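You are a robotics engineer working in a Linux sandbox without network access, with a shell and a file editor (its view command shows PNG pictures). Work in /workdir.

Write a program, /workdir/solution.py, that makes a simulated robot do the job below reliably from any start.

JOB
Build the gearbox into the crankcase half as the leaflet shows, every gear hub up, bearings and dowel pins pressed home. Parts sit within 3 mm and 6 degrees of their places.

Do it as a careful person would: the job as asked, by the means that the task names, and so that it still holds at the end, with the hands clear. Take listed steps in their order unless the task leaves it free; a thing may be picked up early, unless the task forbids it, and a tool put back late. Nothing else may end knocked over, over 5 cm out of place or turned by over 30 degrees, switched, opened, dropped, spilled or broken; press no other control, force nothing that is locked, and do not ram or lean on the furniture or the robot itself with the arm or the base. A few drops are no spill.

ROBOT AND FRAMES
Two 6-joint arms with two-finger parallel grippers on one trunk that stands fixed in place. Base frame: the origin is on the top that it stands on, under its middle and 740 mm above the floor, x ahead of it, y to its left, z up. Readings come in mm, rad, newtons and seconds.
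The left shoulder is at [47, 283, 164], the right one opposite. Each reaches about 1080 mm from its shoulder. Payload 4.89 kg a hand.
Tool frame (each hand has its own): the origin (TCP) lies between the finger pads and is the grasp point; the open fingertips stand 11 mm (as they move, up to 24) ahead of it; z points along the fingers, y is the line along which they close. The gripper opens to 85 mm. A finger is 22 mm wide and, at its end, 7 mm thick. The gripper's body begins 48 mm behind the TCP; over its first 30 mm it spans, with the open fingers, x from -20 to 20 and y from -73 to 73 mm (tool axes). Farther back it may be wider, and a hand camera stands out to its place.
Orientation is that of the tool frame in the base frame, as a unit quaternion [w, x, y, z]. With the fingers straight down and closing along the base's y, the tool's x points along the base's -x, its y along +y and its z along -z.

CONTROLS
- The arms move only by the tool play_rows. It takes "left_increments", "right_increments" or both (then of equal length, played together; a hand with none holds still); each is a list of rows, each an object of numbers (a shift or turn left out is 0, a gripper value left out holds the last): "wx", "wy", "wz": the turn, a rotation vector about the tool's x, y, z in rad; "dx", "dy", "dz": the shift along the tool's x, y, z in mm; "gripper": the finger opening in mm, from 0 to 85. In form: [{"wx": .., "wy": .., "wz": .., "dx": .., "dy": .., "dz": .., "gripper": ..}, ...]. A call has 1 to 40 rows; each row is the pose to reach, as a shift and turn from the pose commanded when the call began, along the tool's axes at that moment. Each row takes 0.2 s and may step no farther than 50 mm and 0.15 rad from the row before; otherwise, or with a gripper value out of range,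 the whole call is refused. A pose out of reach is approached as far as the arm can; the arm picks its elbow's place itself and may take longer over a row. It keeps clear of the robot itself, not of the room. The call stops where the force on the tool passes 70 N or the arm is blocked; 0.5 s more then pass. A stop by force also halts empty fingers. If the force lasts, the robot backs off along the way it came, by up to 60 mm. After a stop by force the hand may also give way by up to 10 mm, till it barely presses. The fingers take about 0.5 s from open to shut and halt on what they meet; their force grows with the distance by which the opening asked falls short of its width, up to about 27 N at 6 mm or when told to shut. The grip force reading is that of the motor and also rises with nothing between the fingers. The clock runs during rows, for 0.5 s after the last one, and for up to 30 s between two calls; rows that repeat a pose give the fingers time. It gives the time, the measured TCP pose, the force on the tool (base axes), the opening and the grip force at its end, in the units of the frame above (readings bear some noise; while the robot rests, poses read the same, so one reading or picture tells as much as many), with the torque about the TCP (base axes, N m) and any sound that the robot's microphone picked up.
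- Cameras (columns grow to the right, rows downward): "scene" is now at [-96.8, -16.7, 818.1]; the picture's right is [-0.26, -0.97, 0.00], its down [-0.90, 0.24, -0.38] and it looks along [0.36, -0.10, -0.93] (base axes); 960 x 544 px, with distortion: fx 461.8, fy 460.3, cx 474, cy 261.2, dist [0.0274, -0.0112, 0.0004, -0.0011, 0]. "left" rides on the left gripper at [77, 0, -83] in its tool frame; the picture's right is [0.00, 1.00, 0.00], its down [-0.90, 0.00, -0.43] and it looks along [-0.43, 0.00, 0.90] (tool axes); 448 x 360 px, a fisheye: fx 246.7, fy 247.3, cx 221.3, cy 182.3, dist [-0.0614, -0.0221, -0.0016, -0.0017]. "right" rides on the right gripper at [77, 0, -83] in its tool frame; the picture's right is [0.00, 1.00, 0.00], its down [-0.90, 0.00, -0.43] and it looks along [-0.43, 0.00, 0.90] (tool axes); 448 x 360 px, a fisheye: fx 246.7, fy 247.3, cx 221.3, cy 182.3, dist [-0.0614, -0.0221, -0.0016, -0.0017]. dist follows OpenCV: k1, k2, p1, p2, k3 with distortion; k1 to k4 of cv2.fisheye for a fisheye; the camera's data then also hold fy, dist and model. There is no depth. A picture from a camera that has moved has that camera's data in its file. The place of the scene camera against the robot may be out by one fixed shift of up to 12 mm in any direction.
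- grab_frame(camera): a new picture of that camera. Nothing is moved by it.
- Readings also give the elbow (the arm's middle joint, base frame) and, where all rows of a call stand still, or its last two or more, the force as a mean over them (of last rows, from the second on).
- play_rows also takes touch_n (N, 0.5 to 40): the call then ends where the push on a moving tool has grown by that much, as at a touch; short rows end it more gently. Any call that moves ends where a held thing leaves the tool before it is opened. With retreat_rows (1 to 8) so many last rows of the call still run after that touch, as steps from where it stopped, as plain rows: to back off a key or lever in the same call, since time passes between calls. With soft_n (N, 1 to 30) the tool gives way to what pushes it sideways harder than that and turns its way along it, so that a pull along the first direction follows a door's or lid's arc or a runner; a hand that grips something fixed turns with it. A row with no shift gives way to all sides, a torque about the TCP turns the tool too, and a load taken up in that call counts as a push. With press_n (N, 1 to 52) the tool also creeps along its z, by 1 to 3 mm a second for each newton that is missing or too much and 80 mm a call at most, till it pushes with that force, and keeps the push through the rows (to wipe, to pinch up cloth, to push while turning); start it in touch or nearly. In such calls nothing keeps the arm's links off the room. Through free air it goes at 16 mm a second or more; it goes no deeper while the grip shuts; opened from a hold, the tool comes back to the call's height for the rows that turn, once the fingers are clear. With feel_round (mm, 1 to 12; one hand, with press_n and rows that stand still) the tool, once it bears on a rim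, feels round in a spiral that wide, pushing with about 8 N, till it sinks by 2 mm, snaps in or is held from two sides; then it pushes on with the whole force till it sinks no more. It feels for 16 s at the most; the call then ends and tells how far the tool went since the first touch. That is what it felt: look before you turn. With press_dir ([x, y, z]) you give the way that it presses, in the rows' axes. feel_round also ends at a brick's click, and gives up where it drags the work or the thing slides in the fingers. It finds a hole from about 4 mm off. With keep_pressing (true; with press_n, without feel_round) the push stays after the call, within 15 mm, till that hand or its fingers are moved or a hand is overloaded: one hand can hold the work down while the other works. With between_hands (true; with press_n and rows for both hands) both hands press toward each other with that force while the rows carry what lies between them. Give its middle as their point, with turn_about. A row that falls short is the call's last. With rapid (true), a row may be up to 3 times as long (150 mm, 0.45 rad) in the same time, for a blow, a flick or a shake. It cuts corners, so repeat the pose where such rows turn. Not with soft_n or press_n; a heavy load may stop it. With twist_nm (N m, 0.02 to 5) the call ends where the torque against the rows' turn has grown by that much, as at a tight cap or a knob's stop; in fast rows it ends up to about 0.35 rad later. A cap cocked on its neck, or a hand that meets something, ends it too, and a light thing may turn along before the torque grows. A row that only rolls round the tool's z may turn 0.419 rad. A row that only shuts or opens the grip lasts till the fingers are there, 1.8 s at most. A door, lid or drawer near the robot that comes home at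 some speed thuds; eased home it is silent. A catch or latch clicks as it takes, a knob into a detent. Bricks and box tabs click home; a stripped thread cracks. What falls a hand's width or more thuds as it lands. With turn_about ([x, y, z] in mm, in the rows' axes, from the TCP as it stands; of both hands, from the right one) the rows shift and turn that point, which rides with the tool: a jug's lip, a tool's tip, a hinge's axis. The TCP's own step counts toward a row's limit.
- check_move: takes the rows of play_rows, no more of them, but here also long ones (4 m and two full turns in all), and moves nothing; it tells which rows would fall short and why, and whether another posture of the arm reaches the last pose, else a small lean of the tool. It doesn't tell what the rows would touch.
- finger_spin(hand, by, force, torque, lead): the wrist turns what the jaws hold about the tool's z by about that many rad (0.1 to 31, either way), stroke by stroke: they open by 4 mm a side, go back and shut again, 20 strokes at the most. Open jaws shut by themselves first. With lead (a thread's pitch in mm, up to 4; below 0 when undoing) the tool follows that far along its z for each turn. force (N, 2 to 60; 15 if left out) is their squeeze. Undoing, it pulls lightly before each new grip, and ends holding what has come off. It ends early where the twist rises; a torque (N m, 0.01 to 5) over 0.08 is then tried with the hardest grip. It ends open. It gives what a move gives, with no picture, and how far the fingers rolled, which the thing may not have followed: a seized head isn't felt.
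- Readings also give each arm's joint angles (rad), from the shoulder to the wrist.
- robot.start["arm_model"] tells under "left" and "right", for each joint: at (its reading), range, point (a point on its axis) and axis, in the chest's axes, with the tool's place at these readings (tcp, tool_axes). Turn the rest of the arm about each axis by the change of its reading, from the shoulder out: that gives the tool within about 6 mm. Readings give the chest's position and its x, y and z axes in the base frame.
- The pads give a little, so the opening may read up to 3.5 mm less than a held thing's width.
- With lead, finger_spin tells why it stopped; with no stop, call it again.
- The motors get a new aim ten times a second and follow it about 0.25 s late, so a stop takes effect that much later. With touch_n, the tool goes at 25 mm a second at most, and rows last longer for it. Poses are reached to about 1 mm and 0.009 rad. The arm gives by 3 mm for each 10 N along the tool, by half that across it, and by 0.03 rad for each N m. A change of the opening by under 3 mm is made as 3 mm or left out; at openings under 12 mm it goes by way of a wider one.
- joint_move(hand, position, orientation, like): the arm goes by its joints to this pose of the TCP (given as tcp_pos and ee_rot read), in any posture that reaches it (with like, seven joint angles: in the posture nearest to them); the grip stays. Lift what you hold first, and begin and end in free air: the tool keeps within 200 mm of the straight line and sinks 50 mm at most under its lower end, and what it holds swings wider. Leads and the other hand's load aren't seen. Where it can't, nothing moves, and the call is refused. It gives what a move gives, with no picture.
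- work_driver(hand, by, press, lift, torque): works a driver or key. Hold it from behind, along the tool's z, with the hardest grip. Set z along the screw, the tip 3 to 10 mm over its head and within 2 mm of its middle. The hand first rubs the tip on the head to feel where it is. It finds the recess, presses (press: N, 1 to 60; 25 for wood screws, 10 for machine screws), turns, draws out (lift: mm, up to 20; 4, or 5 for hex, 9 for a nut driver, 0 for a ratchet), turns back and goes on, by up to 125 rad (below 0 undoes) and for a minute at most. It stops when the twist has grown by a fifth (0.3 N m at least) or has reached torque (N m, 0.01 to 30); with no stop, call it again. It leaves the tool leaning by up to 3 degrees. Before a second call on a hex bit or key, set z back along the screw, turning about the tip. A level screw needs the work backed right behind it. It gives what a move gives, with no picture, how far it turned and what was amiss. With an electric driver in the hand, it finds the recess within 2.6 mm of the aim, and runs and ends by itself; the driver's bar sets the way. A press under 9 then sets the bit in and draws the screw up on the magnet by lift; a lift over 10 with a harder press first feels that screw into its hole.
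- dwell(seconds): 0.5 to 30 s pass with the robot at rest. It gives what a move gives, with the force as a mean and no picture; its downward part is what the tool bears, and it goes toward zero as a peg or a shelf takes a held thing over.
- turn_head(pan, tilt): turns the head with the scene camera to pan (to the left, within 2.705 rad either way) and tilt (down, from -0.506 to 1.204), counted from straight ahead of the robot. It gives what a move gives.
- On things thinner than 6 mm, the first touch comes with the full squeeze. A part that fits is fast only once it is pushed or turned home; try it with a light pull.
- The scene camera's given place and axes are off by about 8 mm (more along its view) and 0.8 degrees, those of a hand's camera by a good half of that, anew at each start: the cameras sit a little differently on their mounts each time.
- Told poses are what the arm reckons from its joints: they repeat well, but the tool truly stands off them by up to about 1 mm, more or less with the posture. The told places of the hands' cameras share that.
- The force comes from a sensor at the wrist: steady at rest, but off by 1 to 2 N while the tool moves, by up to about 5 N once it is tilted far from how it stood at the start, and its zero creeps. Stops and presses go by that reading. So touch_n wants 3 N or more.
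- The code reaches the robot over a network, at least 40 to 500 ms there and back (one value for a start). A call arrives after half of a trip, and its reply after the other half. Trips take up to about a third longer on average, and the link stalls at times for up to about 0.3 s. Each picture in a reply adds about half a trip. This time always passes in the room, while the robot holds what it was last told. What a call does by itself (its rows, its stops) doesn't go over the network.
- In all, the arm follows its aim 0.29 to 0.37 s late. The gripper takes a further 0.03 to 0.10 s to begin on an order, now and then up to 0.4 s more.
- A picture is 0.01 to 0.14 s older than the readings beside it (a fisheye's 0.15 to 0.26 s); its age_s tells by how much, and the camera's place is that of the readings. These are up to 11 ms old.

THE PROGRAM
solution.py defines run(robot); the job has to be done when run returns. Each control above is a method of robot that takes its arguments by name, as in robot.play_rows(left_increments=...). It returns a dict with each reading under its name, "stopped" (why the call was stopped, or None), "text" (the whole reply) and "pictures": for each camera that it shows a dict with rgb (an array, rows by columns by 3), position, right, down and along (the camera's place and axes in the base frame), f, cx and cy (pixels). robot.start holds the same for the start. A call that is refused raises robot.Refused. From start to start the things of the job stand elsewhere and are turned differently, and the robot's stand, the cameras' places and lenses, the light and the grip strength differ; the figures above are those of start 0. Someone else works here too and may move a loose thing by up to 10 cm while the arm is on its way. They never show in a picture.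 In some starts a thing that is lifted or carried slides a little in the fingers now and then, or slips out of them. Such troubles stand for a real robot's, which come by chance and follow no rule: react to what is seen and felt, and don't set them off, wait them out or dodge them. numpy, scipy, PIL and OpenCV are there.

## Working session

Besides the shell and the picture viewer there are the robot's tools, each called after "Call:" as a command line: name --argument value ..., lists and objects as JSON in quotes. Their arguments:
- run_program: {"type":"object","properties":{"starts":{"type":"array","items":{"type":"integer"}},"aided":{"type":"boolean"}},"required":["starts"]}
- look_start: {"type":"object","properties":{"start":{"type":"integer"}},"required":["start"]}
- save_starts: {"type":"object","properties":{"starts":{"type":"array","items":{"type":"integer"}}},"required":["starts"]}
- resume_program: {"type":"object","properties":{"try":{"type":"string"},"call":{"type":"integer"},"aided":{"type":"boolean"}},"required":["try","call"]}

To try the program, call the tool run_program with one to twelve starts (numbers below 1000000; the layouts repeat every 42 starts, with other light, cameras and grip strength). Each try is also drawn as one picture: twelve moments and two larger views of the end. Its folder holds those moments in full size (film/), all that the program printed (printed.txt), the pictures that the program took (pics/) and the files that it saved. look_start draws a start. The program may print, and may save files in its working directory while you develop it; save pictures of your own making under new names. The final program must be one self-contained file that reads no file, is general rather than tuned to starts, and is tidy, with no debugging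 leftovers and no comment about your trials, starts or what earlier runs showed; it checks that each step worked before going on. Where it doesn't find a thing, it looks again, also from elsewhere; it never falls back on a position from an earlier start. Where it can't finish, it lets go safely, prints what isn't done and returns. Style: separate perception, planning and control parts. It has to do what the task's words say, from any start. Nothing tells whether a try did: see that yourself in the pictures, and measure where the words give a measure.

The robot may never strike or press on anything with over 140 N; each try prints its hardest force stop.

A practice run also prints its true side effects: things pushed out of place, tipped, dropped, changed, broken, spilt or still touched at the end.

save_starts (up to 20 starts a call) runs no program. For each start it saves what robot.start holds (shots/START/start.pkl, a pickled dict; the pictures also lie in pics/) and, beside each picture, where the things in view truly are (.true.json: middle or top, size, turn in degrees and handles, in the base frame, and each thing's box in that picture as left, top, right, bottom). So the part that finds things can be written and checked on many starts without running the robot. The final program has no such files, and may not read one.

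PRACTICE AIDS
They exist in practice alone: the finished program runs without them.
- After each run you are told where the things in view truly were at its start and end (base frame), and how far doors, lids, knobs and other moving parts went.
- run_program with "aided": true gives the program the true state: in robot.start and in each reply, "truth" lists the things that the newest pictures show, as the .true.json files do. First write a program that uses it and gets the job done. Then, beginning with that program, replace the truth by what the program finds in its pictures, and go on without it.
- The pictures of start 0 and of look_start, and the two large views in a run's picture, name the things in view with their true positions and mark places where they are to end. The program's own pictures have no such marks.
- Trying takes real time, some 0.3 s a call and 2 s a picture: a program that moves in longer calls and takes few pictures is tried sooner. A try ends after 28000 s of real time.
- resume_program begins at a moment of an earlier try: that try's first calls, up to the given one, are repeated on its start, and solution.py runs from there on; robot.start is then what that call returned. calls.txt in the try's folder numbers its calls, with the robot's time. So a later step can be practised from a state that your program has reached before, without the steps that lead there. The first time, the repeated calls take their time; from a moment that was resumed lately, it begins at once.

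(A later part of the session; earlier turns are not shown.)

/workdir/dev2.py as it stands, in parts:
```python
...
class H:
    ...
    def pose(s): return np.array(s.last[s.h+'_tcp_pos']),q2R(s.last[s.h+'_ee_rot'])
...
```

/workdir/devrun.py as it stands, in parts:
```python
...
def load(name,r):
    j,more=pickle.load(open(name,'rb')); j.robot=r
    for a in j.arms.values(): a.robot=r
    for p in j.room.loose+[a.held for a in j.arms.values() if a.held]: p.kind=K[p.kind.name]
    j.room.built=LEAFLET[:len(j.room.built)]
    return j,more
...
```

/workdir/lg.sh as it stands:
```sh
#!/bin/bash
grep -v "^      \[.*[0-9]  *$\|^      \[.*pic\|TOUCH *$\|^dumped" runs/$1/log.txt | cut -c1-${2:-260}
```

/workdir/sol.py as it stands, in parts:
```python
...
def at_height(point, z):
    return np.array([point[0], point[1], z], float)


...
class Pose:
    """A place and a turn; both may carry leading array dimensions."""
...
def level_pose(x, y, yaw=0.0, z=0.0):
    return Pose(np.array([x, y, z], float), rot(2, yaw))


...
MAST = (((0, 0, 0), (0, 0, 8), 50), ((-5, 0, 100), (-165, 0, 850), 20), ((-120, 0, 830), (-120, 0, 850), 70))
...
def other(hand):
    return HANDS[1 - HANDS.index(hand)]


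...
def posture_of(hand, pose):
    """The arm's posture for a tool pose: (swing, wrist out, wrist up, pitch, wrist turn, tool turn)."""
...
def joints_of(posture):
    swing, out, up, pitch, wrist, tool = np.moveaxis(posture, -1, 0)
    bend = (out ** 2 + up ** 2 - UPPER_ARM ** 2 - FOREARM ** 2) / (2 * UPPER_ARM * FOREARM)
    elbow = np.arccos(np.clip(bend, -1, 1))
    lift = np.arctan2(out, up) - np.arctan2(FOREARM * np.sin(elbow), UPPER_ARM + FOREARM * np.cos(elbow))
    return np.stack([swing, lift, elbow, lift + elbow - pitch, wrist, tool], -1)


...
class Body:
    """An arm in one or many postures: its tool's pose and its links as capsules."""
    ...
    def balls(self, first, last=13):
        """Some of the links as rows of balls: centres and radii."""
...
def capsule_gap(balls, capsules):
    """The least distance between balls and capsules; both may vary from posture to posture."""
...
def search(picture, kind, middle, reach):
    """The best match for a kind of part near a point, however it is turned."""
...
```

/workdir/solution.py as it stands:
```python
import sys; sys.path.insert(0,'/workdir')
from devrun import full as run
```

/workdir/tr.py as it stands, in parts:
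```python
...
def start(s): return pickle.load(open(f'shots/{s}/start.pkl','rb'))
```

```bash
cd /workdir && cat src/h_job.py
```

```text
# ======================================================================================
# The job
# ======================================================================================

class Job:
    """Ties seeing, planning and moving together, step by step of the leaflet."""

    def __init__(self, robot):
        self.robot = robot
        self.arms = {hand: Arm(robot, hand) for hand in HANDS}
        self.cases = {}         # the crankcase's pose as each arm reckons it
        self.taken = None       # the tool's pose where it took the part that is held
        self.room = self.planner = None

    # ---- getting about

    def go_to(self, hand, posture, grip=None):
        arm = self.arms[hand]
        if travel_between(arm.posture, posture) > 0.5:
            idle = self.arms[other(hand)].posture
            arm.follow(self.planner.route(hand, arm.posture, posture, idle, max(arm.width, grip or 0), arm.held), grip)
        elif grip is not None:
            arm.set_grip(grip)

    def travel(self, hand, tool, grip=None, also=()):
        """Bring a hand to a pose, with the other arm parked where it lets it pass that and the further poses."""
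        for idle in self.planner.idle_postures(hand, [tool, *also], self.arms[other(hand)].posture):
            try:
                self.go_to(other(hand), idle)
                return self.go_to(hand, posture_of(hand, tool), grip)
            except NoWay:
                continue
        raise NoWay(f"the {hand} arm has no way there")

    def withdraw(self, arm):
        """Rise straight up till the hand is free."""
        lift = self.planner.way_up(arm.hand, arm.aim, arm.width, arm.held)
        if lift > 1:
            arm.shift(lift * UP, 20.0)

    def park(self, hand):
        swing = self.arms[hand].posture[0]
        for posture in sorted(self.planner.parked[hand], key=lambda posture: abs(posture[0] - swing)):
            try:
                return self.go_to(hand, posture)
            except NoWay:
                continue

    # ---- looking

    def picture(self, camera):
        """A new picture with the robot's own parts marked out."""
        picture = Picture(self.robot.grab_frame(camera=camera)["pictures"][camera])
        if camera in HANDS:
            picture.correct(self.arms[camera].mount)
        margin = 8 if camera in HANDS else 22
        for hand, arm in self.arms.items():
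            centres, radii = Body(hand, posture_of(hand, arm.pose)).balls(0, 7 if hand == camera else 13)
            picture.hide(centres, radii + margin)
            if hand == camera:
                picture.hide(*finger_balls(arm.pose, arm.width))
        centres, radii = mast_balls()
        picture.hide(centres, radii + margin - 8)
        return picture

    def overview(self):
        """A picture from the head, with the arms out of the way, lined up with the crankcase."""
        for hand in HANDS:
            self.park(hand)
        picture, case = self.picture("scene"), self.room.case
        score, seen = find_rim(picture, case.p, 40, [case.yaw], 1.0)
        if score > RIM_MATCH:
            picture.pose = picture.pose.moved(case.p - seen.p)
        return picture

    def find_case(self):
        """Find the crankcase and the leaflet from the head, turning it as far as is needed."""
        for arm in self.arms.values():
            arm.follow([arm.posture, FOLDED])
        for camera, pan in (("scene", None), ("scene", 0.0), ("scene", 0.8), ("scene", -0.8), ("left", None), ("right", None)):
            if pan is not None:
                self.robot.turn_head(pan=pan, tilt=1.1)
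            score, case = find_rim(self.picture(camera), (250, 50), (200, 480), np.arange(-21, 22, 3) * DEG, 2.0)
            if score > RIM_MATCH:
                break
        else:
            raise Trouble("the crankcase is not to be seen")
        self.room = Room(case)
        self.robot.turn_head(pan=float(np.arctan2(case.p[1], case.p[0] + 300)), tilt=1.15)
        self.planner = Planner(self.room)
        picture = self.overview()
        score, leaflet = find_leaflet(picture, self.room)
        if score > 0.35:
            self.room.leaflet_from_case, self.room.leaflet_half = case.inverse() @ leaflet, LEAFLET_HALF + 10

    def calibrate_hand(self, hand):
        """Look at the crankcase from all round, to learn the hand camera's error. Returns the pictures."""
        pictures = []
        for count in (5, 4):
            for tool in self.planner.views_round(hand, self.room.case.apply(CASE_MIDDLE), count):
                try:
                    self.travel(hand, tool)
                    pictures.append(self.picture(hand))
                except Trouble:
                    continue
            try:
                self.arms[hand].mount, self.cases[hand] = calibrate(pictures, self.room.case)
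            except Trouble:
                continue
            self.room.case = self.cases[hand]
            self.planner.hands.append(hand)
            return [picture.correct(self.arms[hand].mount) for picture in pictures]
        return []

    def expected(self):
        """The kinds of all parts that should be lying on the table."""
        return [step.kind for step in LEAFLET if step not in self.room.built] + [BLOCK]

    def survey(self, pictures, kinds, near=None):
        """Look over the table till there is no doubt where parts of these kinds lie, or nothing is left to look at."""
        room = self.room
        grid = room.table_grid(20.0)
        points = grid.points()
        unseen = room.on_table(points) * np.exp(-norm(points - (room.case.p if near is None else near)) / 250)
        unseen *= (norm(points - room.case.p) > 90) & (room.leaflet_distance(points) > 0)
        for _ in range(20):
            room.loose = take_stock(pictures, room, self.expected())
            for picture in pictures:
                unseen[open_table(picture, room, grid, 1.6)] *= 0.02
            doubtful = [part for part in room.loose if part.kind in kinds and not part.sure]
            for picture in pictures:
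                doubtful = [part for part in doubtful
                            if picture.pixel_size(part.middle) > 1.2 or not in_plain_view(picture, room, part)]
            missing = any(kinds.count(kind) > sum(part.kind is kind for part in room.loose) for kind in kinds)
            targets = [at_height(part.middle, 0) for part in doubtful if part.pixel > 1.2]
            targets = [target for target in targets if unseen.flat[np.argmin(norm(points - target))] > 0]
            if missing:
                targets.append(at_height(points.reshape(-1, 3)[np.argmax(blur(unseen, 3) * (unseen > 0))], 0))
            if not targets:
                return
            unseen[norm(points - targets[0]) < 45] = 0
            pictures = self.look_at(targets[0])

    def look_at(self, target):
        """A close picture of a spot on the table, as a list that is empty if no hand gets there."""
        postures = {hand: arm.posture for hand, arm in self.arms.items()}
        for hand, tool in self.planner.views_of_table(target, postures)[:9:3]:
            try:
                self.travel(hand, tool, 85.0)
                return [self.picture(hand)]
            except Trouble:
                continue
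        return []

    def prepare(self):
        self.find_case()
        pictures = []
        for hand in HANDS:
            pictures += self.calibrate_hand(hand)
            self.park(hand)
        if not self.planner.hands:
            raise Trouble("neither hand's camera gets a good view of the crankcase")
        self.survey(pictures + [self.overview()], [step.kind for step in LEAFLET])

    # ---- taking a part

    def home_in(self, arm, part, grasp):
        """Come down over a part, looking at it and at its neighbours. Returns the grasp as the part truly lies."""
        room, kind = self.room, part.kind
        self.travel(arm.hand, grasp.moved(LOOK_LIFTS[0] * UP), opening_for(kind), also=[grasp])
        for lift, reach in zip(LOOK_LIFTS, (22.0, 8.0)):
            if lift < LOOK_LIFTS[0]:
                arm.line(grasp.moved(lift * UP), 15.0)
            picture = self.picture(arm.hand)
            found = recognise(picture, part, reach)
            room.loose.remove(part)
            if found is None:
                room.loose = take_stock([picture], room, self.expected())
                raise Elsewhere(f"the {kind.name} is not where it was")
            turn = wrap(found.yaw - part.yaw) if kind.jaws or part.lying else 0.0
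            alike = found.lying == part.lying and abs(turn) < 25 * DEG
            grasp = Pose(found.middle, rot(2, turn)) @ grasp.moved(-part.middle)
            part.pose, part.score, part.pixel = found.pose, found.score, found.pixel
            room.loose = take_stock([picture], room, self.expected(), [part])
            arm_gap, hand_gap = self.planner.grasp_gaps(arm.hand, part, grasp[None])
            if not alike or arm_gap < -10 or hand_gap < 0.3:
                raise Elsewhere(f"the {kind.name} lies otherwise than thought")
        arm.settle(grasp.moved(LOOK_LIFTS[-1] * UP))
        return grasp

    def take(self, part, move):
        """Pick a part up. Where the fingertips come close to its face or to the table, they feel for it first."""
        arm, kind = self.arms[move.hand], part.kind
        grasp, error = self.home_in(arm, part, move.grasp), 0.0
        arm.tare()
        arm.shift((4 - LOOK_LIFTS[-1]) * UP, 5.0, kind.grip + 10, touch_n=4)
        if arm.pose.p[2] > grasp.p[2] + 5.2:
            raise Trouble(f"the fingers met something beside the {kind.name}")
        if kind.taken_by_hub or kind is DOWEL:
            gap = TABLE_GAP if kind is DOWEL else 0.3
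            arm.shift(-8 * UP, 1.5, None if kind is DOWEL else kind.grip + 4, touch_n=3)
            error = arm.pose.p[2] + gap - grasp.p[2]
            arm.shift((gap + 0.1 + max(arm.push[2], 0) * GIVE[2]) * UP)
        else:
            arm.shift(-4 * UP, 1.5, touch_n=3)
        if arm.pose.p[2] > grasp.p[2] + 2.5:
            raise Trouble(f"the fingers met something beside the {kind.name}")
        arm.set_grip(0)
        if abs(arm.width - kind.grip) > 2.5:
            raise Trouble(f"the grip on the {kind.name} is not right")
        self.room.loose.remove(part)
        arm.held = held_as(part, arm.pose.moved(-error * UP))
        self.taken = arm.pose
        arm.shift(LOOK_LIFTS[0] * UP, 20.0)

    def set_down(self, arm, goal):
        """Put the held part on the table at this pose."""
        tool, kind = goal @ arm.held.pose.inverse(), arm.held.kind
        self.travel(arm.hand, tool.moved(LOOK_LIFTS[0] * UP), also=[tool])
        arm.tare()
        if arm.line(tool.moved(5 * UP), 5.0, touch_n=4):
            arm.shift(-7 * UP, 1.0, touch_n=3)
        arm.lean(0)
        arm.let_go(18)
        self.room.loose.append(Part(kind, goal, 0.7, 1.0))
        self.withdraw(arm)

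    def put_back(self, arm):
        """Put the held part on a free spot, the way up that it was taken."""
        part = Part(arm.held.kind, self.taken @ arm.held.pose)
        for spot in self.planner.open_spots(part) + [at_height(part.middle, 0)]:
            for goal in self.planner.set_downs(arm.hand, part, self.taken, spot)[:2]:
                try:
                    return self.set_down(arm, goal)
                except NoWay:
                    continue
        raise Trouble(f"there is no place to put the {part.kind.name} down")

    # ---- fitting a part

    def carry_over(self, step, move):
        """Bring the held part over its place, just above where it enters, and line it up by the rim."""
        arm, kind = self.arms[move.hand], step.kind
        tool_at = lambda z: move.goal.moved((z - move.goal.p[2]) * UP) @ arm.held.pose.inverse()
        self.travel(arm.hand, tool_at(TRAVEL_FLOOR + 3 if kind is DOWEL else SHAFT_TOP + 12),
                    also=[tool_at(move.goal.p[2])])
        arm.tare()
        if not arm.line(tool_at(max(step.entry, SHAFT_TOP * bool(kind.jaws)) + 8), 5.0, touch_n=6):
            arm.shift(6 * UP)
        case = refit_case(self.picture(arm.hand), self.cases[arm.hand])
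        seat = Pose(case.apply(at_height(step.place, 0)), rot(2, case.yaw + step.yaw) if kind.jaws else move.goal.R)
        arm.settle(Pose(at_height(seat.p, arm.foot), seat.R) @ arm.held.pose.inverse())
        arm.tare()

    def lower(self, step, arm, end):
        """Work the held part down from its entry till its foot is at this height, and let it go."""
        kind = step.kind
        through = {"gear": SHOULDER - 10, "dowel": step.entry - 4.5}.get(kind.family, step.entry - 7)
        if arm.foot > through and not arm.thread(through):
            raise Trouble(f"the {kind.name} does not go into its place")
        if kind.jaws:
            if not arm.swing_home(step.seat):
                raise Trouble(f"the {kind.name}'s jaws do not pass the hub")
        elif not arm.sink(end - (end < step.seat + 1), 8, 5.0 if kind.family == "gear" else 2.0):
            arm.lean(12)
        arm.lean(0)
        arm.let_go(8)

    def reach_top(self, step, arm):
        """Set a hand's fingertips on top of a part in its place. Returns that arm."""
        width = 2 * step.kind.bore + (6 if step.pressed else 4) if step.kind.bore else 0.0
        for hand, tool in self.planner.presses(step, width, arm.hand, arm.aim)[:4]:
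            if hand == arm.hand and norm(to_rotvec(arm.aim.R.T @ tool.R)) < 0.05:
                tool = Pose(at_height(arm.aim.p, tool.p[2]), arm.aim.R)
                arm.line(tool.moved(max(20, arm.aim.p[2] - tool.p[2]) * UP), 15.0)
                arm.set_grip(width)
            else:
                self.withdraw(arm)
                try:
                    self.travel(hand, tool.moved((self.room.safe_height(tool.p) + 4 - step.top) * UP), width, [tool])
                except NoWay:
                    continue
                arm = self.arms[hand]
                case = refit_case(self.picture(hand), self.cases[hand])
                tool = Pose(at_height(case.apply(at_height(step.place, 0)), tool.p[2]), tool.R)
                arm.settle(Pose(at_height(tool.p, arm.pose.p[2]), tool.R))
            arm.tare()
            if arm.shift((tool.p[2] + 4 - arm.aim.p[2]) * UP, 5.0, touch_n=4):
                arm.shift(-8 * UP, 1.5, touch_n=4)
            return arm
        raise Trouble(f"no hand gets at the {step.kind.name}'s place")

    def is_home(self, step, arm):
        """Feel whether a part sits in its place, pressing it home if need be. Returns False if it is not there."""
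        for force in (42, 55, 55):
            arm = self.reach_top(step, arm)
            snaps, proud = arm.snaps, arm.tips - step.top
            if proud < -3:
                return False
            if step.pressed or proud > 2.2:
                arm.press(force if step.pressed else 20)
                proud = arm.tips - step.top
            if (arm.snaps > snaps or proud < 0.4 and force > 42) if step.pressed else proud < 2.2:
                return True
            if step.kind.jaws or step.kind.taken_by_hub:
                self.rework(step, arm, proud)
        raise Stuck(f"the {step.kind.name} does not go home")

    def rework(self, step, arm, proud):
        """Take hold again of a gear or fork that stands proud on its shaft, and work it down once more."""
        kind = step.kind
        arm.shift(8 * UP, 5.0)
        arm.set_grip(kind.grip + 8)
        arm.tare()
        arm.shift((step.seat + proud + kind.grip_z + 1 - arm.tips) * UP, 2.0, touch_n=3)
        arm.set_grip(0)
        if abs(arm.width - kind.grip) > 2.5:
            return arm.set_grip(kind.grip + 8)
        arm.held = Part(kind, arm.pose.inverse() @ self.room.seat(step, step.seat + proud))
        self.taken = None
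        arm.shift(2 * UP)
        arm.tare()
        try:
            self.lower(step, arm, max(step.seat, 37.0))
        except Trouble:
            arm.held = None
            arm.set_grip(kind.grip + 8)

    def fit(self, step, move):
        arm = self.arms[move.hand]
        self.carry_over(step, move)
        try:
            self.lower(step, arm, move.goal.p[2])
        except Slipped:
            arm.set_grip(step.kind.grip + 8)
        if not self.is_home(step, arm):
            raise Slipped(f"the {step.kind.name} is not in its place")
        self.room.built.append(step)

    # ---- the steps

    def choose(self, step, failed, near):
        """A part for this step and the best move with it that has not failed yet."""
        for looked in (False, True):
            if looked:
                self.survey([self.overview()], [step.kind], near)
            for part in [part for part in self.room.loose if part.kind is step.kind]:
                for move in self.planner.moves(part, step):
                    if not any(move.repeats(each) for each in failed):
                        return part, move
        found = any(part.kind is step.kind for part in self.room.loose)
        raise Trouble(f"the {step.kind.name} is {'out of reach' if found else 'not to be found'}")

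    def clear_hands(self, kind):
        """Get both hands up, and empty."""
        for arm in self.arms.values():
            low = self.planner.way_up(arm.hand, arm.aim, arm.width, arm.held) > 5
            if low and not arm.held and kind and arm.width < kind.grip + 5:
                arm.shift(3 * UP, grip=kind.grip + 8)
            self.withdraw(arm)
            if arm.held:
                self.put_back(arm)

    def do_step(self, step):
        failed, near = [], None
        for _ in range(12):
            part, move = self.choose(step, failed, near)
            near = part.middle
            try:
                self.take(part, move)
                if move.fits:
                    self.fit(step, move)
                    return self.clear_hands(None)
                self.set_down(self.arms[move.hand], move.goal)
            except Stuck:
                raise
            except Trouble as trouble:
                print(f"{trouble}; trying again")
                if not isinstance(trouble, (Elsewhere, Slipped)):
                    failed.append(move)
                self.clear_hands(step.kind)
        raise Trouble(f"the {step.kind.name} could not be fitted")

    def finish(self):
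        """Leave the hands empty and clear of the work."""
        if self.planner:
            self.clear_hands(None)
            for hand in HANDS:
                self.park(hand)


def run(robot):
    job = Job(robot)
    try:
        job.prepare()
        for step in LEAFLET:
            job.do_step(step)
    except Trouble as trouble:
        print(f"Stopped: {trouble}.")
    try:
        job.finish()
    except Trouble as trouble:
        print(f"The hands are not parked: {trouble}.")
    undone = [step.kind.name for step in LEAFLET if not job.room or step not in job.room.built]
    print("Not done: " + ", ".join(undone) if undone else "The gearbox is built.")
```

```bash
cd /workdir; ./lg.sh 018_start2 200 | tail -60
```

```text
   look_at [245.6 573.6   0. ]
   look_at [ 336.6 -269.3    0. ]
   look_at [474.2 512.8   0. ]
   look_at [ 230.5 -209.9    0. ]
   look_at [330.2 403.6   0. ]
   stock 16 XSbl:0.93/1.0/1 XLbl:0.92/1.2/1 smbl:0.90/1.5/1 labl:0.87/1.5/2 lasi:0.85/1.2/1 XLsi:0.83/1.2/1 dopiL:0.81/1.0/1 XSsi:0.79/0.9/1 wobl:0.75/1.3 wish:0.50/1.0/2 dopiL:0.74/1.1/1 nash:0.48/1.
   survey cpu 41
smallest black gear: left fit cost 6.6 at [400.1 206.6   8.5] drop 10.3 tilt 0 cpu 1 t 115.3
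   found 0.89 [-0.1  0.9  0.5] False grasp z 26.1 n 16
   inhand [-0.3  0.6  0.3] 0 0.0
   lowered in 5 calls
   proud -0.3 [-0.6 -0.4  0.9]
largest silver gear: left fit cost 4.1 at [ 471.9 -208.     8.5] drop 10.3 tilt 0 cpu 1 t 162.7
   found 0.84 [0.2 1.  0.5] False grasp z 33.7 n 15
   inhand [-0.3 -0.1  0. ] 0 0.0
   lowered in 5 calls
   proud 0.1 [-0.8  0.6  0.9]
small black gear: left fit cost 1.3 at [246.8 567.8   8.5] drop 0.0 tilt 0 cpu 0 t 209.2
   found 0.91 [-0.5  0.6  0.5] False grasp z 34.3 n 14
      [101] l n6t3 [248.0, 568.4, 39.0] F [0.9, -0.6, 0.8] w 26.4 t 223.1  !!SHORT 
the left arm fell short; trying again
small black gear: left fit cost 1.1 at [247.5 568.4   8.5] drop 0.0 tilt 0 cpu 0 t 226.0
   found 0.92 [-0.2  0.3  0.5] False grasp z 34.3 n 14
      [110] l n6t4 [247.1, 568.6, 42.5] F [-0.1, -0.7, 0.1] w 32.5 t 235.1  !!SHORT 
the left arm fell short; trying again
small black gear: left fit cost 1.1 at [247.2 568.7   8.5] drop 0.0 tilt 0 cpu 0 t 236.9
   found 0.9 [0.1 0.4 0.5] False grasp z 34.3 n 14
the fingers met something beside the small black gear; trying again
small black gear: left fit cost 1.2 at [246.9 568.6   8.5] drop 0.0 tilt 0 cpu 0 t 247.9
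   found 0.92 [0.  0.6 0.5] False grasp z 34.3 n 14
the fingers met something beside the small black gear; trying again
small black gear: left fit cost 1.2 at [247.  568.4   8.5] drop 0.0 tilt 0 cpu 0 t 258.8
   found 0.93 [0.3 0.9 0.5] False grasp z 34.3 n 14
the fingers met something beside the small black gear; trying again
small black gear: left SHIFT cost 1.3 at [246.7 568.1   8.5] drop 0.0 tilt 0 cpu 2 t 270.5
   found 0.93 [0.5 1.  0.5] False grasp z 34.3 n 14
      [142] l n6t4 [246.7, 568.4, 42.1] F [0.7, 0.1, 0.5] w 32.5 t 282.6  !!SHORT 
the left arm fell short; trying again
small black gear: left SHIFT cost 1.4 at [246.5 568.    8.5] drop 0.0 tilt 0 cpu 2 t 284.4
   found 0.93 [0.1 0.8 0.5] False grasp z 34.3 n 14
the fingers met something beside the small black gear; trying again
small black gear: left SHIFT cost 1.3 at [246.9 568.2   8.5] drop 0.0 tilt 0 cpu 3 t 298.0
   found 0.9 [-0.1  0.9  0.5] False grasp z 34.3 n 14
the fingers met something beside the small black gear; trying again
small black gear: left SHIFT cost 1.3 at [247.1 568.1   8.5] drop 0.0 tilt 0 cpu 1 t 316.2
   found 0.91 [0.1 1.2 0.5] False grasp z 34.3 n 14
the fingers met something beside the small black gear; trying again
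small black gear: left SHIFT cost 1.3 at [246.9 567.8   8.5] drop 0.0 tilt 0 cpu 3 t 335.2
   found 0.9 [-0.3  0.7  0.5] False grasp z 34.3 n 14
the fingers met something beside the small black gear; trying again
small black gear: left SHIFT cost 1.2 at [247.3 568.3   8.5] drop 0.0 tilt 0 cpu 3 t 352.2
   found 0.92 [-0.2  0.8  0.5] False grasp z 34.3 n 14
the fingers met something beside the small black gear; trying again
small black gear: left SHIFT cost 1.2 at [247.2 568.2   8.5] drop 0.0 tilt 0 cpu 3 t 367.9
   found 0.9 [-0.5  1.1  0.5] False grasp z 34.3 n 14
      [193] l n6t3 [247.9, 568.3, 38.6] F [-0.4, 0.0, 0.8] w 26.4 t 381.9  !!SHORT 
the left arm fell short; trying again
Stopped: the small black gear could not be fitted.
Not done: small black gear, large silver gear, wide shift fork, large black gear, small silver gear, narrow shift fork, largest black gear, smallest silver gear, shift drum, small ball bearing, large 
VERDICT ['smbl:[ -7.  384.5 -42.5] 0 -33.0', 'lasi:[  79.  -402.   -42.5] 0 128.0', 'wish:[ -98.2 -264.4  -53. ] 0 148.0', 'labl:[231.  331.5 -59.5] 0 -52.0', 'smsi:[  95.  -269.   -59.5] 0 7.0', 'nas
```

```bash
cd /workdir && cat m5.py | head -80; ls runs/018_start2 | head -30; ls runs/008_start0
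```

```text
from dev import *; from kin0 import *
import re
O=pickle.load(open('runs/008_start0/probe.pkl','rb'))
def seg(a,b,c,d):
    t=np.linspace(0,1,40)[:,None]; P=a+t*(b-a); v=d-c; u=np.clip((P-c)@v/(v@v+1e-9),0,1); return np.linalg.norm(P-c-u[:,None]*v,axis=1).min()
def caps(h,q):
    c=chain(h,q);B,et,E,W1,W2,W3,p,R=[c[k] for k in 'B et E W1 W2 W3 p R'.split()];z=np.array([0,0,1.]);T=lambda *v:p+R@v
    S=B-138*et;A=R[:,2]
    return dict(base=(B-160*z,B+20*z,60),sh=(B-38*et,B-158*et,60),up=(S,S+400*c['up'],50),elb=(E-20*et,E-140*et,55),fo=(E+10*c['fo'],E+390*c['fo'],38),w1=(W1+20*et,W1-120*et,40),w2=(W2-10*c['a6'],W2+110*c['a6'],40),w3=(W3-20*A,W3+100*A,40),
      body=(T(0,0,-140),T(0,0,-100),38),cam=(T(85,0,-98),T(85,0,-98),18),box=(T(-40,0,-100),T(-40,0,-105),22),lk=(T(0,-60,-80),T(0,60,-80),18),lk2=(T(0,-60,-40),T(0,60,-40),16),tip=(T(0,-48,0),T(0,48,0),11))
A=np.array
mast=dict(foot=(A([0,0,0.]),A([0,0,10.]),50),plate=(A([-90,0,90.]),A([42,0,90.]),25),pole=(A([-10,0,100.]),A([-100,0,800.]),17))
res=[]
for o in O:
    m=re.search(r'\(row (\d+): (.*?); short by ([\d.]+) mm and ([\d.]+) rad',o['text'])
    if not m: continue
    k=int(m[1]);s=float(m[3]);n=len(o['rows']);p0,R0=o['p0'];L=np.linalg.norm(A(o['p'])-p0);f=k/n-s/L
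    p=p0+f*(A(o['p'])-p0);R=R0@Rot.from_rotvec(f*Rot.from_matrix(R0.T@o['R']).as_rotvec()).as_matrix()
    q=ik('right',p,R);C=caps('right',q);D=caps('left',o['q']['left']);d=[]
    for a in list(C)[4:]:
        for b in ('base','sh','up'):
            if a=='fo' and b=='up': continue
            d.append((seg(*C[a][:2],*C[b][:2])-C[a][2]-C[b][2],a,b))
    for a in list(C)[8:]: d.append((seg(*C[a][:2],*C['fo'][:2])-C[a][2]-38,a,'fo'))
    for a in C:
        for b in mast: d.append((seg(*C[a][:2],*mast[b][:2])-C[a][2]-mast[b][2],a,b))
        for b in D: d.append((seg(*C[a][:2],*D[b][:2])-C[a][2]-D[b][2],a,'o'+b))
    d.sort();res.append((d[0][1:],round(d[0][0]),round(s),round(q[2],2),d[1][1:],round(d[1][0])))
import collections
G=collections.defaultdict(list)
for r in res:G[r[0]].append(r)
for k,v in G.items():
    x=[r[1] for r in v];print(k,len(v),np.percentile(x,[0,25,50,75,100]).round(), 'q4',min(r[3] for r in v),max(r[3] for r in v), collections.Counter(r[4] for r in v).most_common(2))
print()
from scipy.optimize import least_squares
L=[]
for o in O:
    m=re.search(r'\(row (\d+): (.*?); short by ([\d.]+) mm and ([\d.]+) rad',o['text'])
    if not m or 'body' not in m[2] or o['p'][1]<-100: continue
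    k=int(m[1]);s=float(m[3]);n=len(o['rows']);p0,R0=o['p0'];LL=np.linalg.norm(A(o['p'])-p0);f=k/n-s/LL
    p=p0+f*(A(o['p'])-p0);R=R0@Rot.from_rotvec(f*Rot.from_matrix(R0.T@o['R']).as_rotvec()).as_matrix()
    q=ik('right',p,R);L.append((caps('right',q),p,s))
def dist(C,v):
    M=dict(pole=(A([v[0],0,100.]),A([v[1],0,800.]),v[2]),foot=(A([0,0,0.]),A([0,0,v[3]]),v[4]),plate=(A([-90,0,90.]),A([v[5],0,90.]),v[6]))
    return min((seg(*C[a][:2],*M[b][:2])-C[a][2]-M[b][2],a,b) for a in C for b in M)
f=least_squares(lambda v:[dist(C,v)[0] for C,_,_ in L],[-10,-50,25,30,55,0,25],loss='soft_l1',f_scale=4,diff_step=1e-2,max_nfev=25);print(f.x.round(),np.sort(f.fun).round())
for C,p,s in L:
    d=dist(C,f.x)
    if d[1] in('elb','up') or abs(d[0])>10: print(d,p.round(),C['elb'][1].round(),s)
calls.txt
film
film.png
job_0.pkl
job_1.pkl
job_2.pkl
log.txt
pics
printed.txt
shots.pkl
solution.py
calls.txt
film
film.png
hand.pkl
pics
printed.txt
probe.pkl
solution.py
```

```bash
cd /workdir && cat > a1.py <<'EOF'
from devrun import *
def show(hand,pose,idle=None,case=level_pose(250,100)):
    po=posture_of(hand,pose); body=Body(hand,po); far=body.balls(5)
    print(hand,pose.p,'joints',(joints_of(po)).round(2).tolist())
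    names='base sh up elb fo w1 w2 w3 cam box lk lk2 tip'.split()
    res=[]
    for i in range(2,13):
        for j in range(0,5):
            if i-j<3 : continue
            res.append((round(float(capsule_gap(body.balls(i,i+1),body.links[j:j+1]))),names[i],names[j]))
        for j in range(3): res.append((round(float(capsule_gap(body.balls(i,i+1),MAST[j:j+1]))),names[i],'mast%d'%j))
        if idle is not None:
            o=Body(other(hand),idle)
            for j in range(13): res.append((round(float(capsule_gap(body.balls(i,i+1),o.links[j:j+1]))),names[i],'o'+names[j]))
    print('   ',sorted(res)[:5])
def state_pose(st,h):
    w,x,y,z=st[h+'_ee_rot']; return Pose(np.array(st[h+'_tcp_pos']),Rotation.from_quat([x,y,z,w]).as_matrix())
if __name__=='__main__':
  for run,calls,h,zs in (('018_start2',[99,108,140,191],'left',[39,42.5,42.1,38.6]),):
    shots,_=pickle.load(open(f'runs/{run}/shots.pkl','rb'))
    for c,z in zip(calls,zs):
        s=[s for s in shots if s['call']<=c+1][-1]; p=state_pose(s['state'],h); print(s['call'],s['state'][h+'_joint angles'])
        show(h,Pose(at_height(p.p,z),p.R),posture_of(other(h),state_pose(s['state'],other(h))))
EOF
python a1.py; grep -n "SHORT\|STOP" runs/018_start*/log.txt | cut -c1-230; sed -n '95,112p' runs/018_start2/calls.txt | cut -c1-400
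```

```text
97 [-1.262, -0.578, 0.0, 2.717, 2.138, 1.574, -1.26]
left [247.2 568.3  39. ] joints [-1.26, -0.47, 2.77, 2.3, 1.57, -1.26]
    [(39, 'w1', 'base'), (40, 'fo', 'base'), (42, 'w2', 'up'), (47, 'w2', 'sh'), (52, 'w1', 'up')]
107 [-1.264, -0.574, 0.0, 2.717, 2.14, 1.574, -0.92]
left [246.7 568.4  42.5] joints [-1.26, -0.49, 2.77, 2.27, 1.57, -0.92]
    [(41, 'w1', 'base'), (43, 'fo', 'base'), (45, 'w2', 'up'), (50, 'w2', 'sh'), (54, 'w1', 'up')]
139 [-1.265, -0.59, 0.0, 2.71, 2.121, 1.573, 1.176]
left [246.9 568.1  42.1] joints [-1.27, -0.49, 2.77, 2.28, 1.57, 1.17]
    [(41, 'w1', 'base'), (42, 'fo', 'base'), (44, 'w2', 'up'), (49, 'w2', 'sh'), (53, 'w1', 'up')]
189 [-1.265, -0.595, 0.0, 2.712, 2.119, 1.571, -2.138]
left [247.2 567.9  38.6] joints [-1.27, -0.48, 2.78, 2.3, 1.57, -2.14]
    [(37, 'w1', 'base'), (39, 'fo', 'base'), (41, 'w2', 'up'), (45, 'w2', 'sh'), (50, 'w1', 'up')]
runs/018_start10/log.txt:106:      [86] r n6t4 [235.6, -464.7, 44.0] F [-1.7, -0.2, 0.3] w 40.1 t 339.4  !!SHORT 
runs/018_start10/log.txt:115:      [92] r n6t4 [234.9, -464.9, 46.3] F [-0.9, -0.4, 0.8] w 40.1 t 350.7  !!SHORT 
runs/018_start10/log.txt:536:      [432] r n4 [203.5, -166.6, 142.5] F [-1.4, -1.0, 0.6] w 18.4 t 988.1 !!STOP stopped in row 4 (right hand): the held thing left the tool; the commanded pose is now the measured one 
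runs/018_start10/log.txt:570:      [460] r n4 [204.5, -218.2, 143.5] F [-1.7, -0.6, 0.7] w 22.4 t 1038.8 !!STOP stopped in row 4 (right hand): the held thing left the tool; the commanded pose is now the measured one 
runs/018_start15/log.txt:498:      [406] r n13 [-42.4, -220.1, 207.0] F [-0.7, 0.1, -1.3] w 85.0 t 763.2 !!STOP stopped in row 12 (right hand): the arm was blocked (arm near the robot's body); the commanded pose is now the 
runs/018_start2/log.txt:125:      [101] l n6t3 [248.0, 568.4, 39.0] F [0.9, -0.6, 0.8] w 26.4 t 223.1  !!SHORT 
runs/018_start2/log.txt:137:      [110] l n6t4 [247.1, 568.6, 42.5] F [-0.1, -0.7, 0.1] w 32.5 t 235.1  !!SHORT 
runs/018_start2/log.txt:181:      [142] l n6t4 [246.7, 568.4, 42.1] F [0.7, 0.1, 0.5] w 32.5 t 282.6  !!SHORT 
runs/018_start2/log.txt:250:      [193] l n6t3 [247.9, 568.3, 38.6] F [-0.4, 0.0, 0.8] w 26.4 t 381.9  !!SHORT 
runs/018_start6/log.txt:120:      [99] r n5 [133.8, 312.9, 94.6] F [0.5, 0.2, -0.7] w 40.3 t 216.7  !!SHORT 
runs/018_start6/log.txt:126:      [103] r n5 [131.2, 314.0, 96.6] F [0.0, 0.0, -0.6] w 40.3 t 224.5  !!SHORT 
runs/018_start6/log.txt:590:      [495] l n4 [204.0, 34.5, 142.7] F [-0.4, -0.2, 0.2] w 17.6 t 931.5 !!STOP stopped in row 4 (left hand): the held thing left the tool; the commanded pose is now the measured one 
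runs/018_start6/log.txt:624:      [523] r n4 [203.9, -18.7, 142.7] F [0.7, -0.5, -0.7] w 23.0 t 976.9 !!STOP stopped in row 4 (right hand): the held thing left the tool; the commanded pose is now the measured one 
95 214.9 s grab_frame
96 217.2 s play_rows
97 217.3 s grab_frame
98 218.7 s play_rows
99 219.7 s play_rows
100 221.7 s play_rows
101 223.1 s play_rows
102 224.2 s play_rows
103 226.0 s play_rows
104 228.2 s play_rows
105 228.3 s grab_frame
106 230.5 s play_rows
107 230.6 s grab_frame
108 232.0 s play_rows
109 233.0 s play_rows
110 235.1 s play_rows
111 236.9 s play_rows
112 239.1 s play_rows
```

```bash
cd /workdir && cat > a2.py <<'EOF'
from a1 import *
for run,items,h in (('018_start10',[(86,[235.6, -464.7, 44.0]),(92,[234.9, -464.9, 46.3])],'right'),('018_start6',[(99,[133.8, 312.9, 94.6]),(103,[131.2, 314.0, 96.6])],'right')):
    shots,_=pickle.load(open(f'runs/{run}/shots.pkl','rb'))
    for c,z in items:
        s=[s for s in shots if s['call']<=c][-1]; p=state_pose(s['state'],h); print(s['call'],s['state'][h+'_joint angles'],p.p)
        show(h,Pose(np.array(z),p.R),posture_of(other(h),state_pose(s['state'],other(h))))
st=pickle.load(open('shots/0/start.pkl','rb'))
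print(st['arm_model']['left'])
EOF
python a2.py; sed -n '112,132p' runs/018_start6/log.txt | cut -c1-200; sed -n '485,503p' runs/018_start15/log.txt | cut -c1-200; python m5.py 2>&1 | head -40
```

```text
83 [-0.949, -0.714, 0.0, 2.714, 1.84, 1.642, 2.723] [ 235.5 -464.6   67.8]
right [ 235.6 -464.7   44. ] joints [-0.95, -0.64, 2.77, 1.96, 1.64, 2.72]
    [(38, 'box', 'sh'), (39, 'w1', 'base'), (41, 'fo', 'base'), (47, 'w2', 'up'), (51, 'box', 'up')]
91 [-0.883, -0.707, 0.0, 2.721, 1.881, 1.682, 2.443] [ 234.8 -464.6   67.2]
right [ 234.9 -464.9   46.3] joints [-0.88, -0.64, 2.77, 1.99, 1.68, 2.44]
    [(39, 'w1', 'base'), (41, 'fo', 'base'), (46, 'w2', 'up'), (47, 'lk', 'sh'), (48, 'box', 'sh')]
98 [1.286, 0.661, 0.0, 1.297, 1.962, 1.569, -1.681] [134.7 312.9 109.1]
right [133.8 312.9  94.6] joints [1.29, 0.68, 1.31, 1.99, 1.57, -1.68]
    [(20, 'lk', 'obase'), (22, 'lk2', 'obase'), (24, 'lk', 'osh'), (25, 'box', 'obase'), (29, 'lk2', 'osh')]
102 [1.292, 0.663, 0.0, 1.295, 1.962, 1.573, -0.106] [131.4 314.2 109.2]
right [131.2 314.   96.6] joints [1.29, 0.67, 1.31, 1.99, 1.57, -0.11]
    [(19, 'lk', 'obase'), (21, 'box', 'obase'), (21, 'lk2', 'obase'), (29, 'w3', 'obase'), (30, 'tip', 'obase')]
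{'at': [0.0925, -0.06999, 0.0, 1.75859, 1.68878, 1.5708, 0.09233], 'range': [[-2.96706, 2.96706], [-1.65806, 1.95477], [0.0, 0.0], [0.03491, 2.86234], [-1.15192, 4.76475], [-2.96706, 2.96706], [-3.05433, 3.05433]], 'point': [[60.0, 420.0, 0.0], [47.2, 282.6, 0.0], [47.2, 282.6, 0.0], [29.8, 415.8, 424.0], [417.4, 379.8, 377.9], [405.6, 253.3, 377.9], [505.2, 244.1, 278.0]], 'axis': [[0.0, 0.0, -1.0], [0.0924, 0.9957, 0.0], [0.0, 0.0, 0.0], [0.0924, 0.9957, 0.0], [-0.0924, -0.9957, 0.0], [0.9957, -0.0924, 0.0002], [-0.0002, 0.0, 1.0]], 'slides': [False, False, False, False, False, False, False], 'tcp': [505.3, 244.1, 135.9], 'tool_axes': [[-1.0, 0.0002, -0.0002], [0.0002, 1.0, 0.0], [0.0002, 0.0, -1.0]]}
   proud -0.2 [-0.3 -0.1  1.1]
      [94] r n6 [203.9, -19.3, 143.0] F [0.5, 0.1, -1.0] w 24.5 t 203.2  
dumped job_2.pkl after call 94 t 203.2 cpu 49
small black gear: right fit cost 4.1 at [135.3 312.4   8.5] drop 0.0 tilt 0 cpu 0 t 203.2
      [95] l n21 [53.7, 643.9, 593.0] F [0.5, 0.3, 0.1] w 19.4 t 208.5  
      [96] l n3 [-5.9, 634.2, 593.0] F [0.3, -0.3, 0.2] w 19.4 t 209.8  
      [97] r n18 [134.7, 312.9, 109.1] F [0.4, -0.3, -0.7] w 40.3 t 214.3  
      [98] pic right #25
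      [99] r n5 [133.8, 312.9, 94.6] F [0.5, 0.2, -0.7] w 40.3 t 216.7  !!SHORT 
the right arm fell short; trying again
      [100] r n1 [133.7, 312.7, 97.8] F [0.3, -0.2, -1.3] w 40.3 t 217.7  
small black gear: right fit cost 6.7 at [131.2 313.9   8.5] drop 0.0 tilt 0 cpu 0 t 217.7
      [101] r n16 [131.4, 314.2, 109.2] F [0.4, 0.2, 0.0] w 40.3 t 222.0  
      [102] pic right #26
      [103] r n5 [131.2, 314.0, 96.6] F [0.0, 0.0, -0.6] w 40.3 t 224.5  !!SHORT 
the right arm fell short; trying again
      [104] r n1 [131.3, 313.8, 98.6] F [0.3, 0.2, -0.7] w 40.3 t 225.5  
small black gear: right SHIFT cost 5.3 at [131.3 313.1   8.5] drop 0.0 tilt 10 cpu 3 t 225.5
      [105] r n15 [131.8, 313.0, 111.8] F [1.1, 0.3, -0.8] w 40.3 t 232.2  
      [106] pic right #27
      [107] r n5 [131.7, 313.6, 67.7] F [1.0, 0.3, 0.0] w 40.3 t 234.7  
      [396] l n4 [338.9, 161.5, 98.2] F [-0.7, -1.3, 0.1] w 40.2 t 744.2  
      [397] l n10 [328.6, 157.4, 111.6] F [-12.8, -0.4, 22.9] w 31.6 t 747.0  
      [398] pic left #63
      [399] l n1 [328.7, 157.6, 111.6] F [-13.7, -2.5, 23.3] w 31.6 t 748.0  
      [400] l n1 [330.5, 159.0, 112.2] F [-11.9, -3.7, 22.8] w 31.6 t 748.9  
      [401] l n4t4 [332.1, 160.6, 118.7] F [0.5, 0.6, -3.4] w 31.6 t 750.4  
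      [402] l n6t4 [331.9, 160.9, 113.2] F [0.2, 0.2, -2.6] w 31.6 t 752.3 TOUCH 
   proud -3.4 [ 12.1   3.9 -25.4]
the shift drum is not in its place; trying again
      [403] l n19 [153.3, 216.4, 583.5] F [0.3, 0.2, -3.2] w 31.6 t 756.8  
      [404] r n3 [44.5, -196.5, 592.2] F [0.1, 0.6, 0.1] w 19.1 t 758.1  
      [405] pic scene #64
   look_at [ -99.  -247.1    0. ]
      [406] r n13 [-42.4, -220.1, 207.0] F [-0.7, 0.1, -1.3] w 85.0 t 763.2 !!STOP stopped in row 12 (right hand): the arm was blocked (arm near the robot's body); the commanded pose is now the 
      [407] r n6 [-78.3, -211.8, 121.8] F [0.1, 0.1, -0.1] w 85.0 t 765.1  
      [408] pic right #65
   stock 6 dopiL:0.90/1.2/4 dopiL:0.77/0.7/1 laba:0.76/1.0/1 smba:0.63/1.1/2 wobl:0.61/0.8 shdr?L:0.40/1.0/432!!!
   survey cpu 5
shift drum: left fit cost 2.2 at [ -99.7 -134.7   16. ] drop 0.0 tilt 45 cpu 6 t 765.1
('cam', 'sh') 56 [12. 19. 20. 21. 28.] q4 2.55 2.66 [(('cam', 'up'), 41), (('lk2', 'sh'), 15)]
('lk2', 'sh') 52 [ 7. 22. 25. 27. 29.] q4 2.5 2.66 [(('tip', 'sh'), 23), (('lk', 'sh'), 18)]
('tip', 'plate') 12 [-26. -24. -14.  -2.   7.] q4 2.26 2.5 [(('lk2', 'plate'), 9), (('lk2', 'pole'), 3)]
('lk', 'osh') 17 [ 3.  9. 15. 18. 26.] q4 1.43 1.89 [(('lk2', 'osh'), 11), (('lk', 'oup'), 3)]
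('tip', 'pole') 1 [10. 10. 10. 10. 10.] q4 2.31 2.31 [(('tip', 'plate'), 1)]
('cam', 'osh') 21 [ 1.  5. 11. 19. 25.] q4 1.47 2.01 [(('cam', 'oup'), 15), (('lk', 'osh'), 3)]
('cam', 'pole') 13 [-13.  -6.   0.   2.   4.] q4 2.15 2.5 [(('tip', 'plate'), 7), (('body', 'pole'), 2)]
('tip', 'sh') 15 [12. 24. 26. 28. 32.] q4 2.34 2.51 [(('lk2', 'sh'), 8), (('tip', 'up'), 7)]
('tip', 'osh') 4 [11. 13. 14. 16. 20.] q4 1.49 1.69 [(('lk2', 'osh'), 3), (('tip', 'oup'), 1)]
('lk', 'pole') 2 [1. 1. 1. 1. 1.] q4 2.2 2.32 [(('lk2', 'pole'), 2)]
('lk2', 'plate') 26 [-27. -22. -16. -10.  19.] q4 2.16 2.58 [(('tip', 'plate'), 19), (('lk', 'pole'), 2)]
('elb', 'pole') 5 [36. 40. 41. 43. 44.] q4 2.33 2.39 [(('up', 'pole'), 4), (('tip', 'sh'), 1)]
('lk', 'sh') 1 [28. 28. 28. 28. 28.] q4 2.7 2.7 [(('cam', 'sh'), 1)]
('w1', 'olk2') 2 [29. 30. 31. 32. 33.] q4 1.45 1.47 [(('w3', 'ocam'), 1), (('w1', 'otip'), 1)]
('w1', 'otip') 3 [26. 28. 30. 30. 30.] q4 1.42 1.45 [(('w1', 'olk2'), 2), (('lk', 'osh'), 1)]
('w2', 'ow3') 1 [3. 3. 3. 3. 3.] q4 1.45 1.45 [(('w2', 'obody'), 1)]
('lk2', 'pole') 4 [3. 4. 4. 5. 5.] q4 2.26 2.38 [(('lk', 'pole'), 4)]
('box', 'osh') 2 [ 5.  8. 10. 13. 16.] q4 1.9 1.9 [(('lk', 'osh'), 1), (('body', 'osh'), 1)]
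('w2', 'pole') 2 [-11.  -9.  -7.  -5.  -3.] q4 2.13 2.2 [(('body', 'plate'), 1), (('w1', 'pole'), 1)]
('lk2', 'osh') 4 [13. 13. 14. 16. 23.] q4 1.67 1.86 [(('lk', 'osh'), 4)]
('w2', 'ocam') 2 [-9. -2.  5. 12. 19.] q4 1.47 1.56 [(('tip', 'osh'), 1), (('w3', 'ocam'), 1)]
('w3', 'ocam') 3 [12. 16. 19. 23. 27.] q4 1.48 1.55 [(('w1', 'olk2'), 2), (('w2', 'ocam'), 1)]
('body', 'pole') 1 [-11. -11. -11. -11. -11.] q4 2.15 2.15 [(('w3', 'pole'), 1)]
('cam', 'plate') 1 [8. 8. 8. 8. 8.] q4 2.5 2.5 [(('tip', 'foot'), 1)]
('cam', 'oup') 1 [23. 23. 23. 23. 23.] q4 1.81 1.81 [(('cam', 'osh'), 1)]

[   1. -195.   19.   -1.   72.    3.   25.] [-8. -8. -6. -6. -6. -6. -5. -5. -5. -4. -4. -4. -3. -3. -2. -2. -2. -2.
 -2. -2. -1. -1. -1. -1. -1. -1. -1. -0. -0. -0.  0.  0.  0.  0.  0.  1.
  1.  1.  1.  1.  1.  1.  2.  2.  2.  2.  2.  2.  3.  3.  3.  3.  4.  4.
  4.  5.  5.  5.  6.  6.  9. 10.]
```

```bash
cd /workdir && cat runs/008_start0/solution.py; python - <<'EOF'
import pickle,re,collections
O=pickle.load(open('/workdir/runs/008_start0/probe.pkl','rb'))
print(len(O)); c=collections.Counter()
for o in O:
    m=re.search(r'\(row (\d+): (.*?); short by ([\d.]+) mm and ([\d.]+) rad',o['text'])
    c[m[2] if m else o['text'][:80]]+=1
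print(c)
print([o['text'] for o in O if 'short by' in o['text']][0])
EOF
```

```text
import sys; sys.path.insert(0,'/workdir')
from dev import *
import kin0
def run(robot):
    d=Dev(robot); D=np.pi/180
    d.move('left',[330,244,330],DOWN)
    d.move('right',[330,-260,300],DOWN)
    def look(h,eye,t,up):
        p,R=d.campose(h,np.array(eye,float),t,up=up)
        d.move(h,p,R,hold=2); d.snap(h); d.shots[-1]['other']=d.pose('right'); d.shots[-1]['w']=d.last['right_width']
    d.move('left',[330,244,330],rz(-90*D)@DOWN)
    d.move('right',[330,-150,300],DOWN)
    look('left',[330,100,360],[330,-150,360],(0,0,1))
    d.move('right',[330,-150,300],rz(90*D)@DOWN)
    for g in (85,40,20):
        d.move('right',[330,-150,300],rz(90*D)@DOWN,grip=g,hold=4)
        look('left',[330,100,360],[330,-150,360],(0,0,1))
    d.move('right',[330,-260,300],DOWN,grip=85)
    d.move('left',[330,244,330],rz(-90*D)@DOWN)
    d.move('left',[330,244,330],DOWN)
    d.save('hand.pkl')
    rng=np.random.default_rng(0); out=[]
    def probe(h,p,R):
        rows=d.rows(h,p,R,step=25,rstep=.08)
        if len(rows)>40: rows=d.rows(h,p,R,step=45)
        r=robot.check_move(**{h+'_increments':rows}); out.append(dict(h=h,p0=d.pose(h),p=p,R=R,rows=rows,text=r['text'],q={a:kin0.jq(d.last,a) for a in ('left','right')}))
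    for i in range(260):
        k=i%4; yaw=rng.uniform(-2,2); tilt=rng.choice([0,0,rng.uniform(-.6,.6)]); R=rz(yaw)@DOWN@ry(tilt)
        z=rng.uniform(25,200) if i%3==0 else 30
        if k<2: a=rng.uniform(-1,1.6); p=[60+140*np.cos(a),-420+140*np.sin(a),z]; probe('right',p,R)
        elif k==2: probe('right',[rng.uniform(-20,60),rng.uniform(-60,60),z],R)
        else: probe('right',[rng.uniform(40,200),rng.uniform(200,400),z],R)
    pickle.dump(out,open('probe.pkl','wb'))
260
Counter({"the arm would meet the robot's body": 191, 'the arm would meet the other arm': 60, 'every row is in reach': 9})
right hand would fall short: row 9, 10, 11, 12, 13, 14 (row 9: the arm would meet the robot's body; short by 15.0 mm and 0.017 rad; no clear posture reaches the last pose from here)
```

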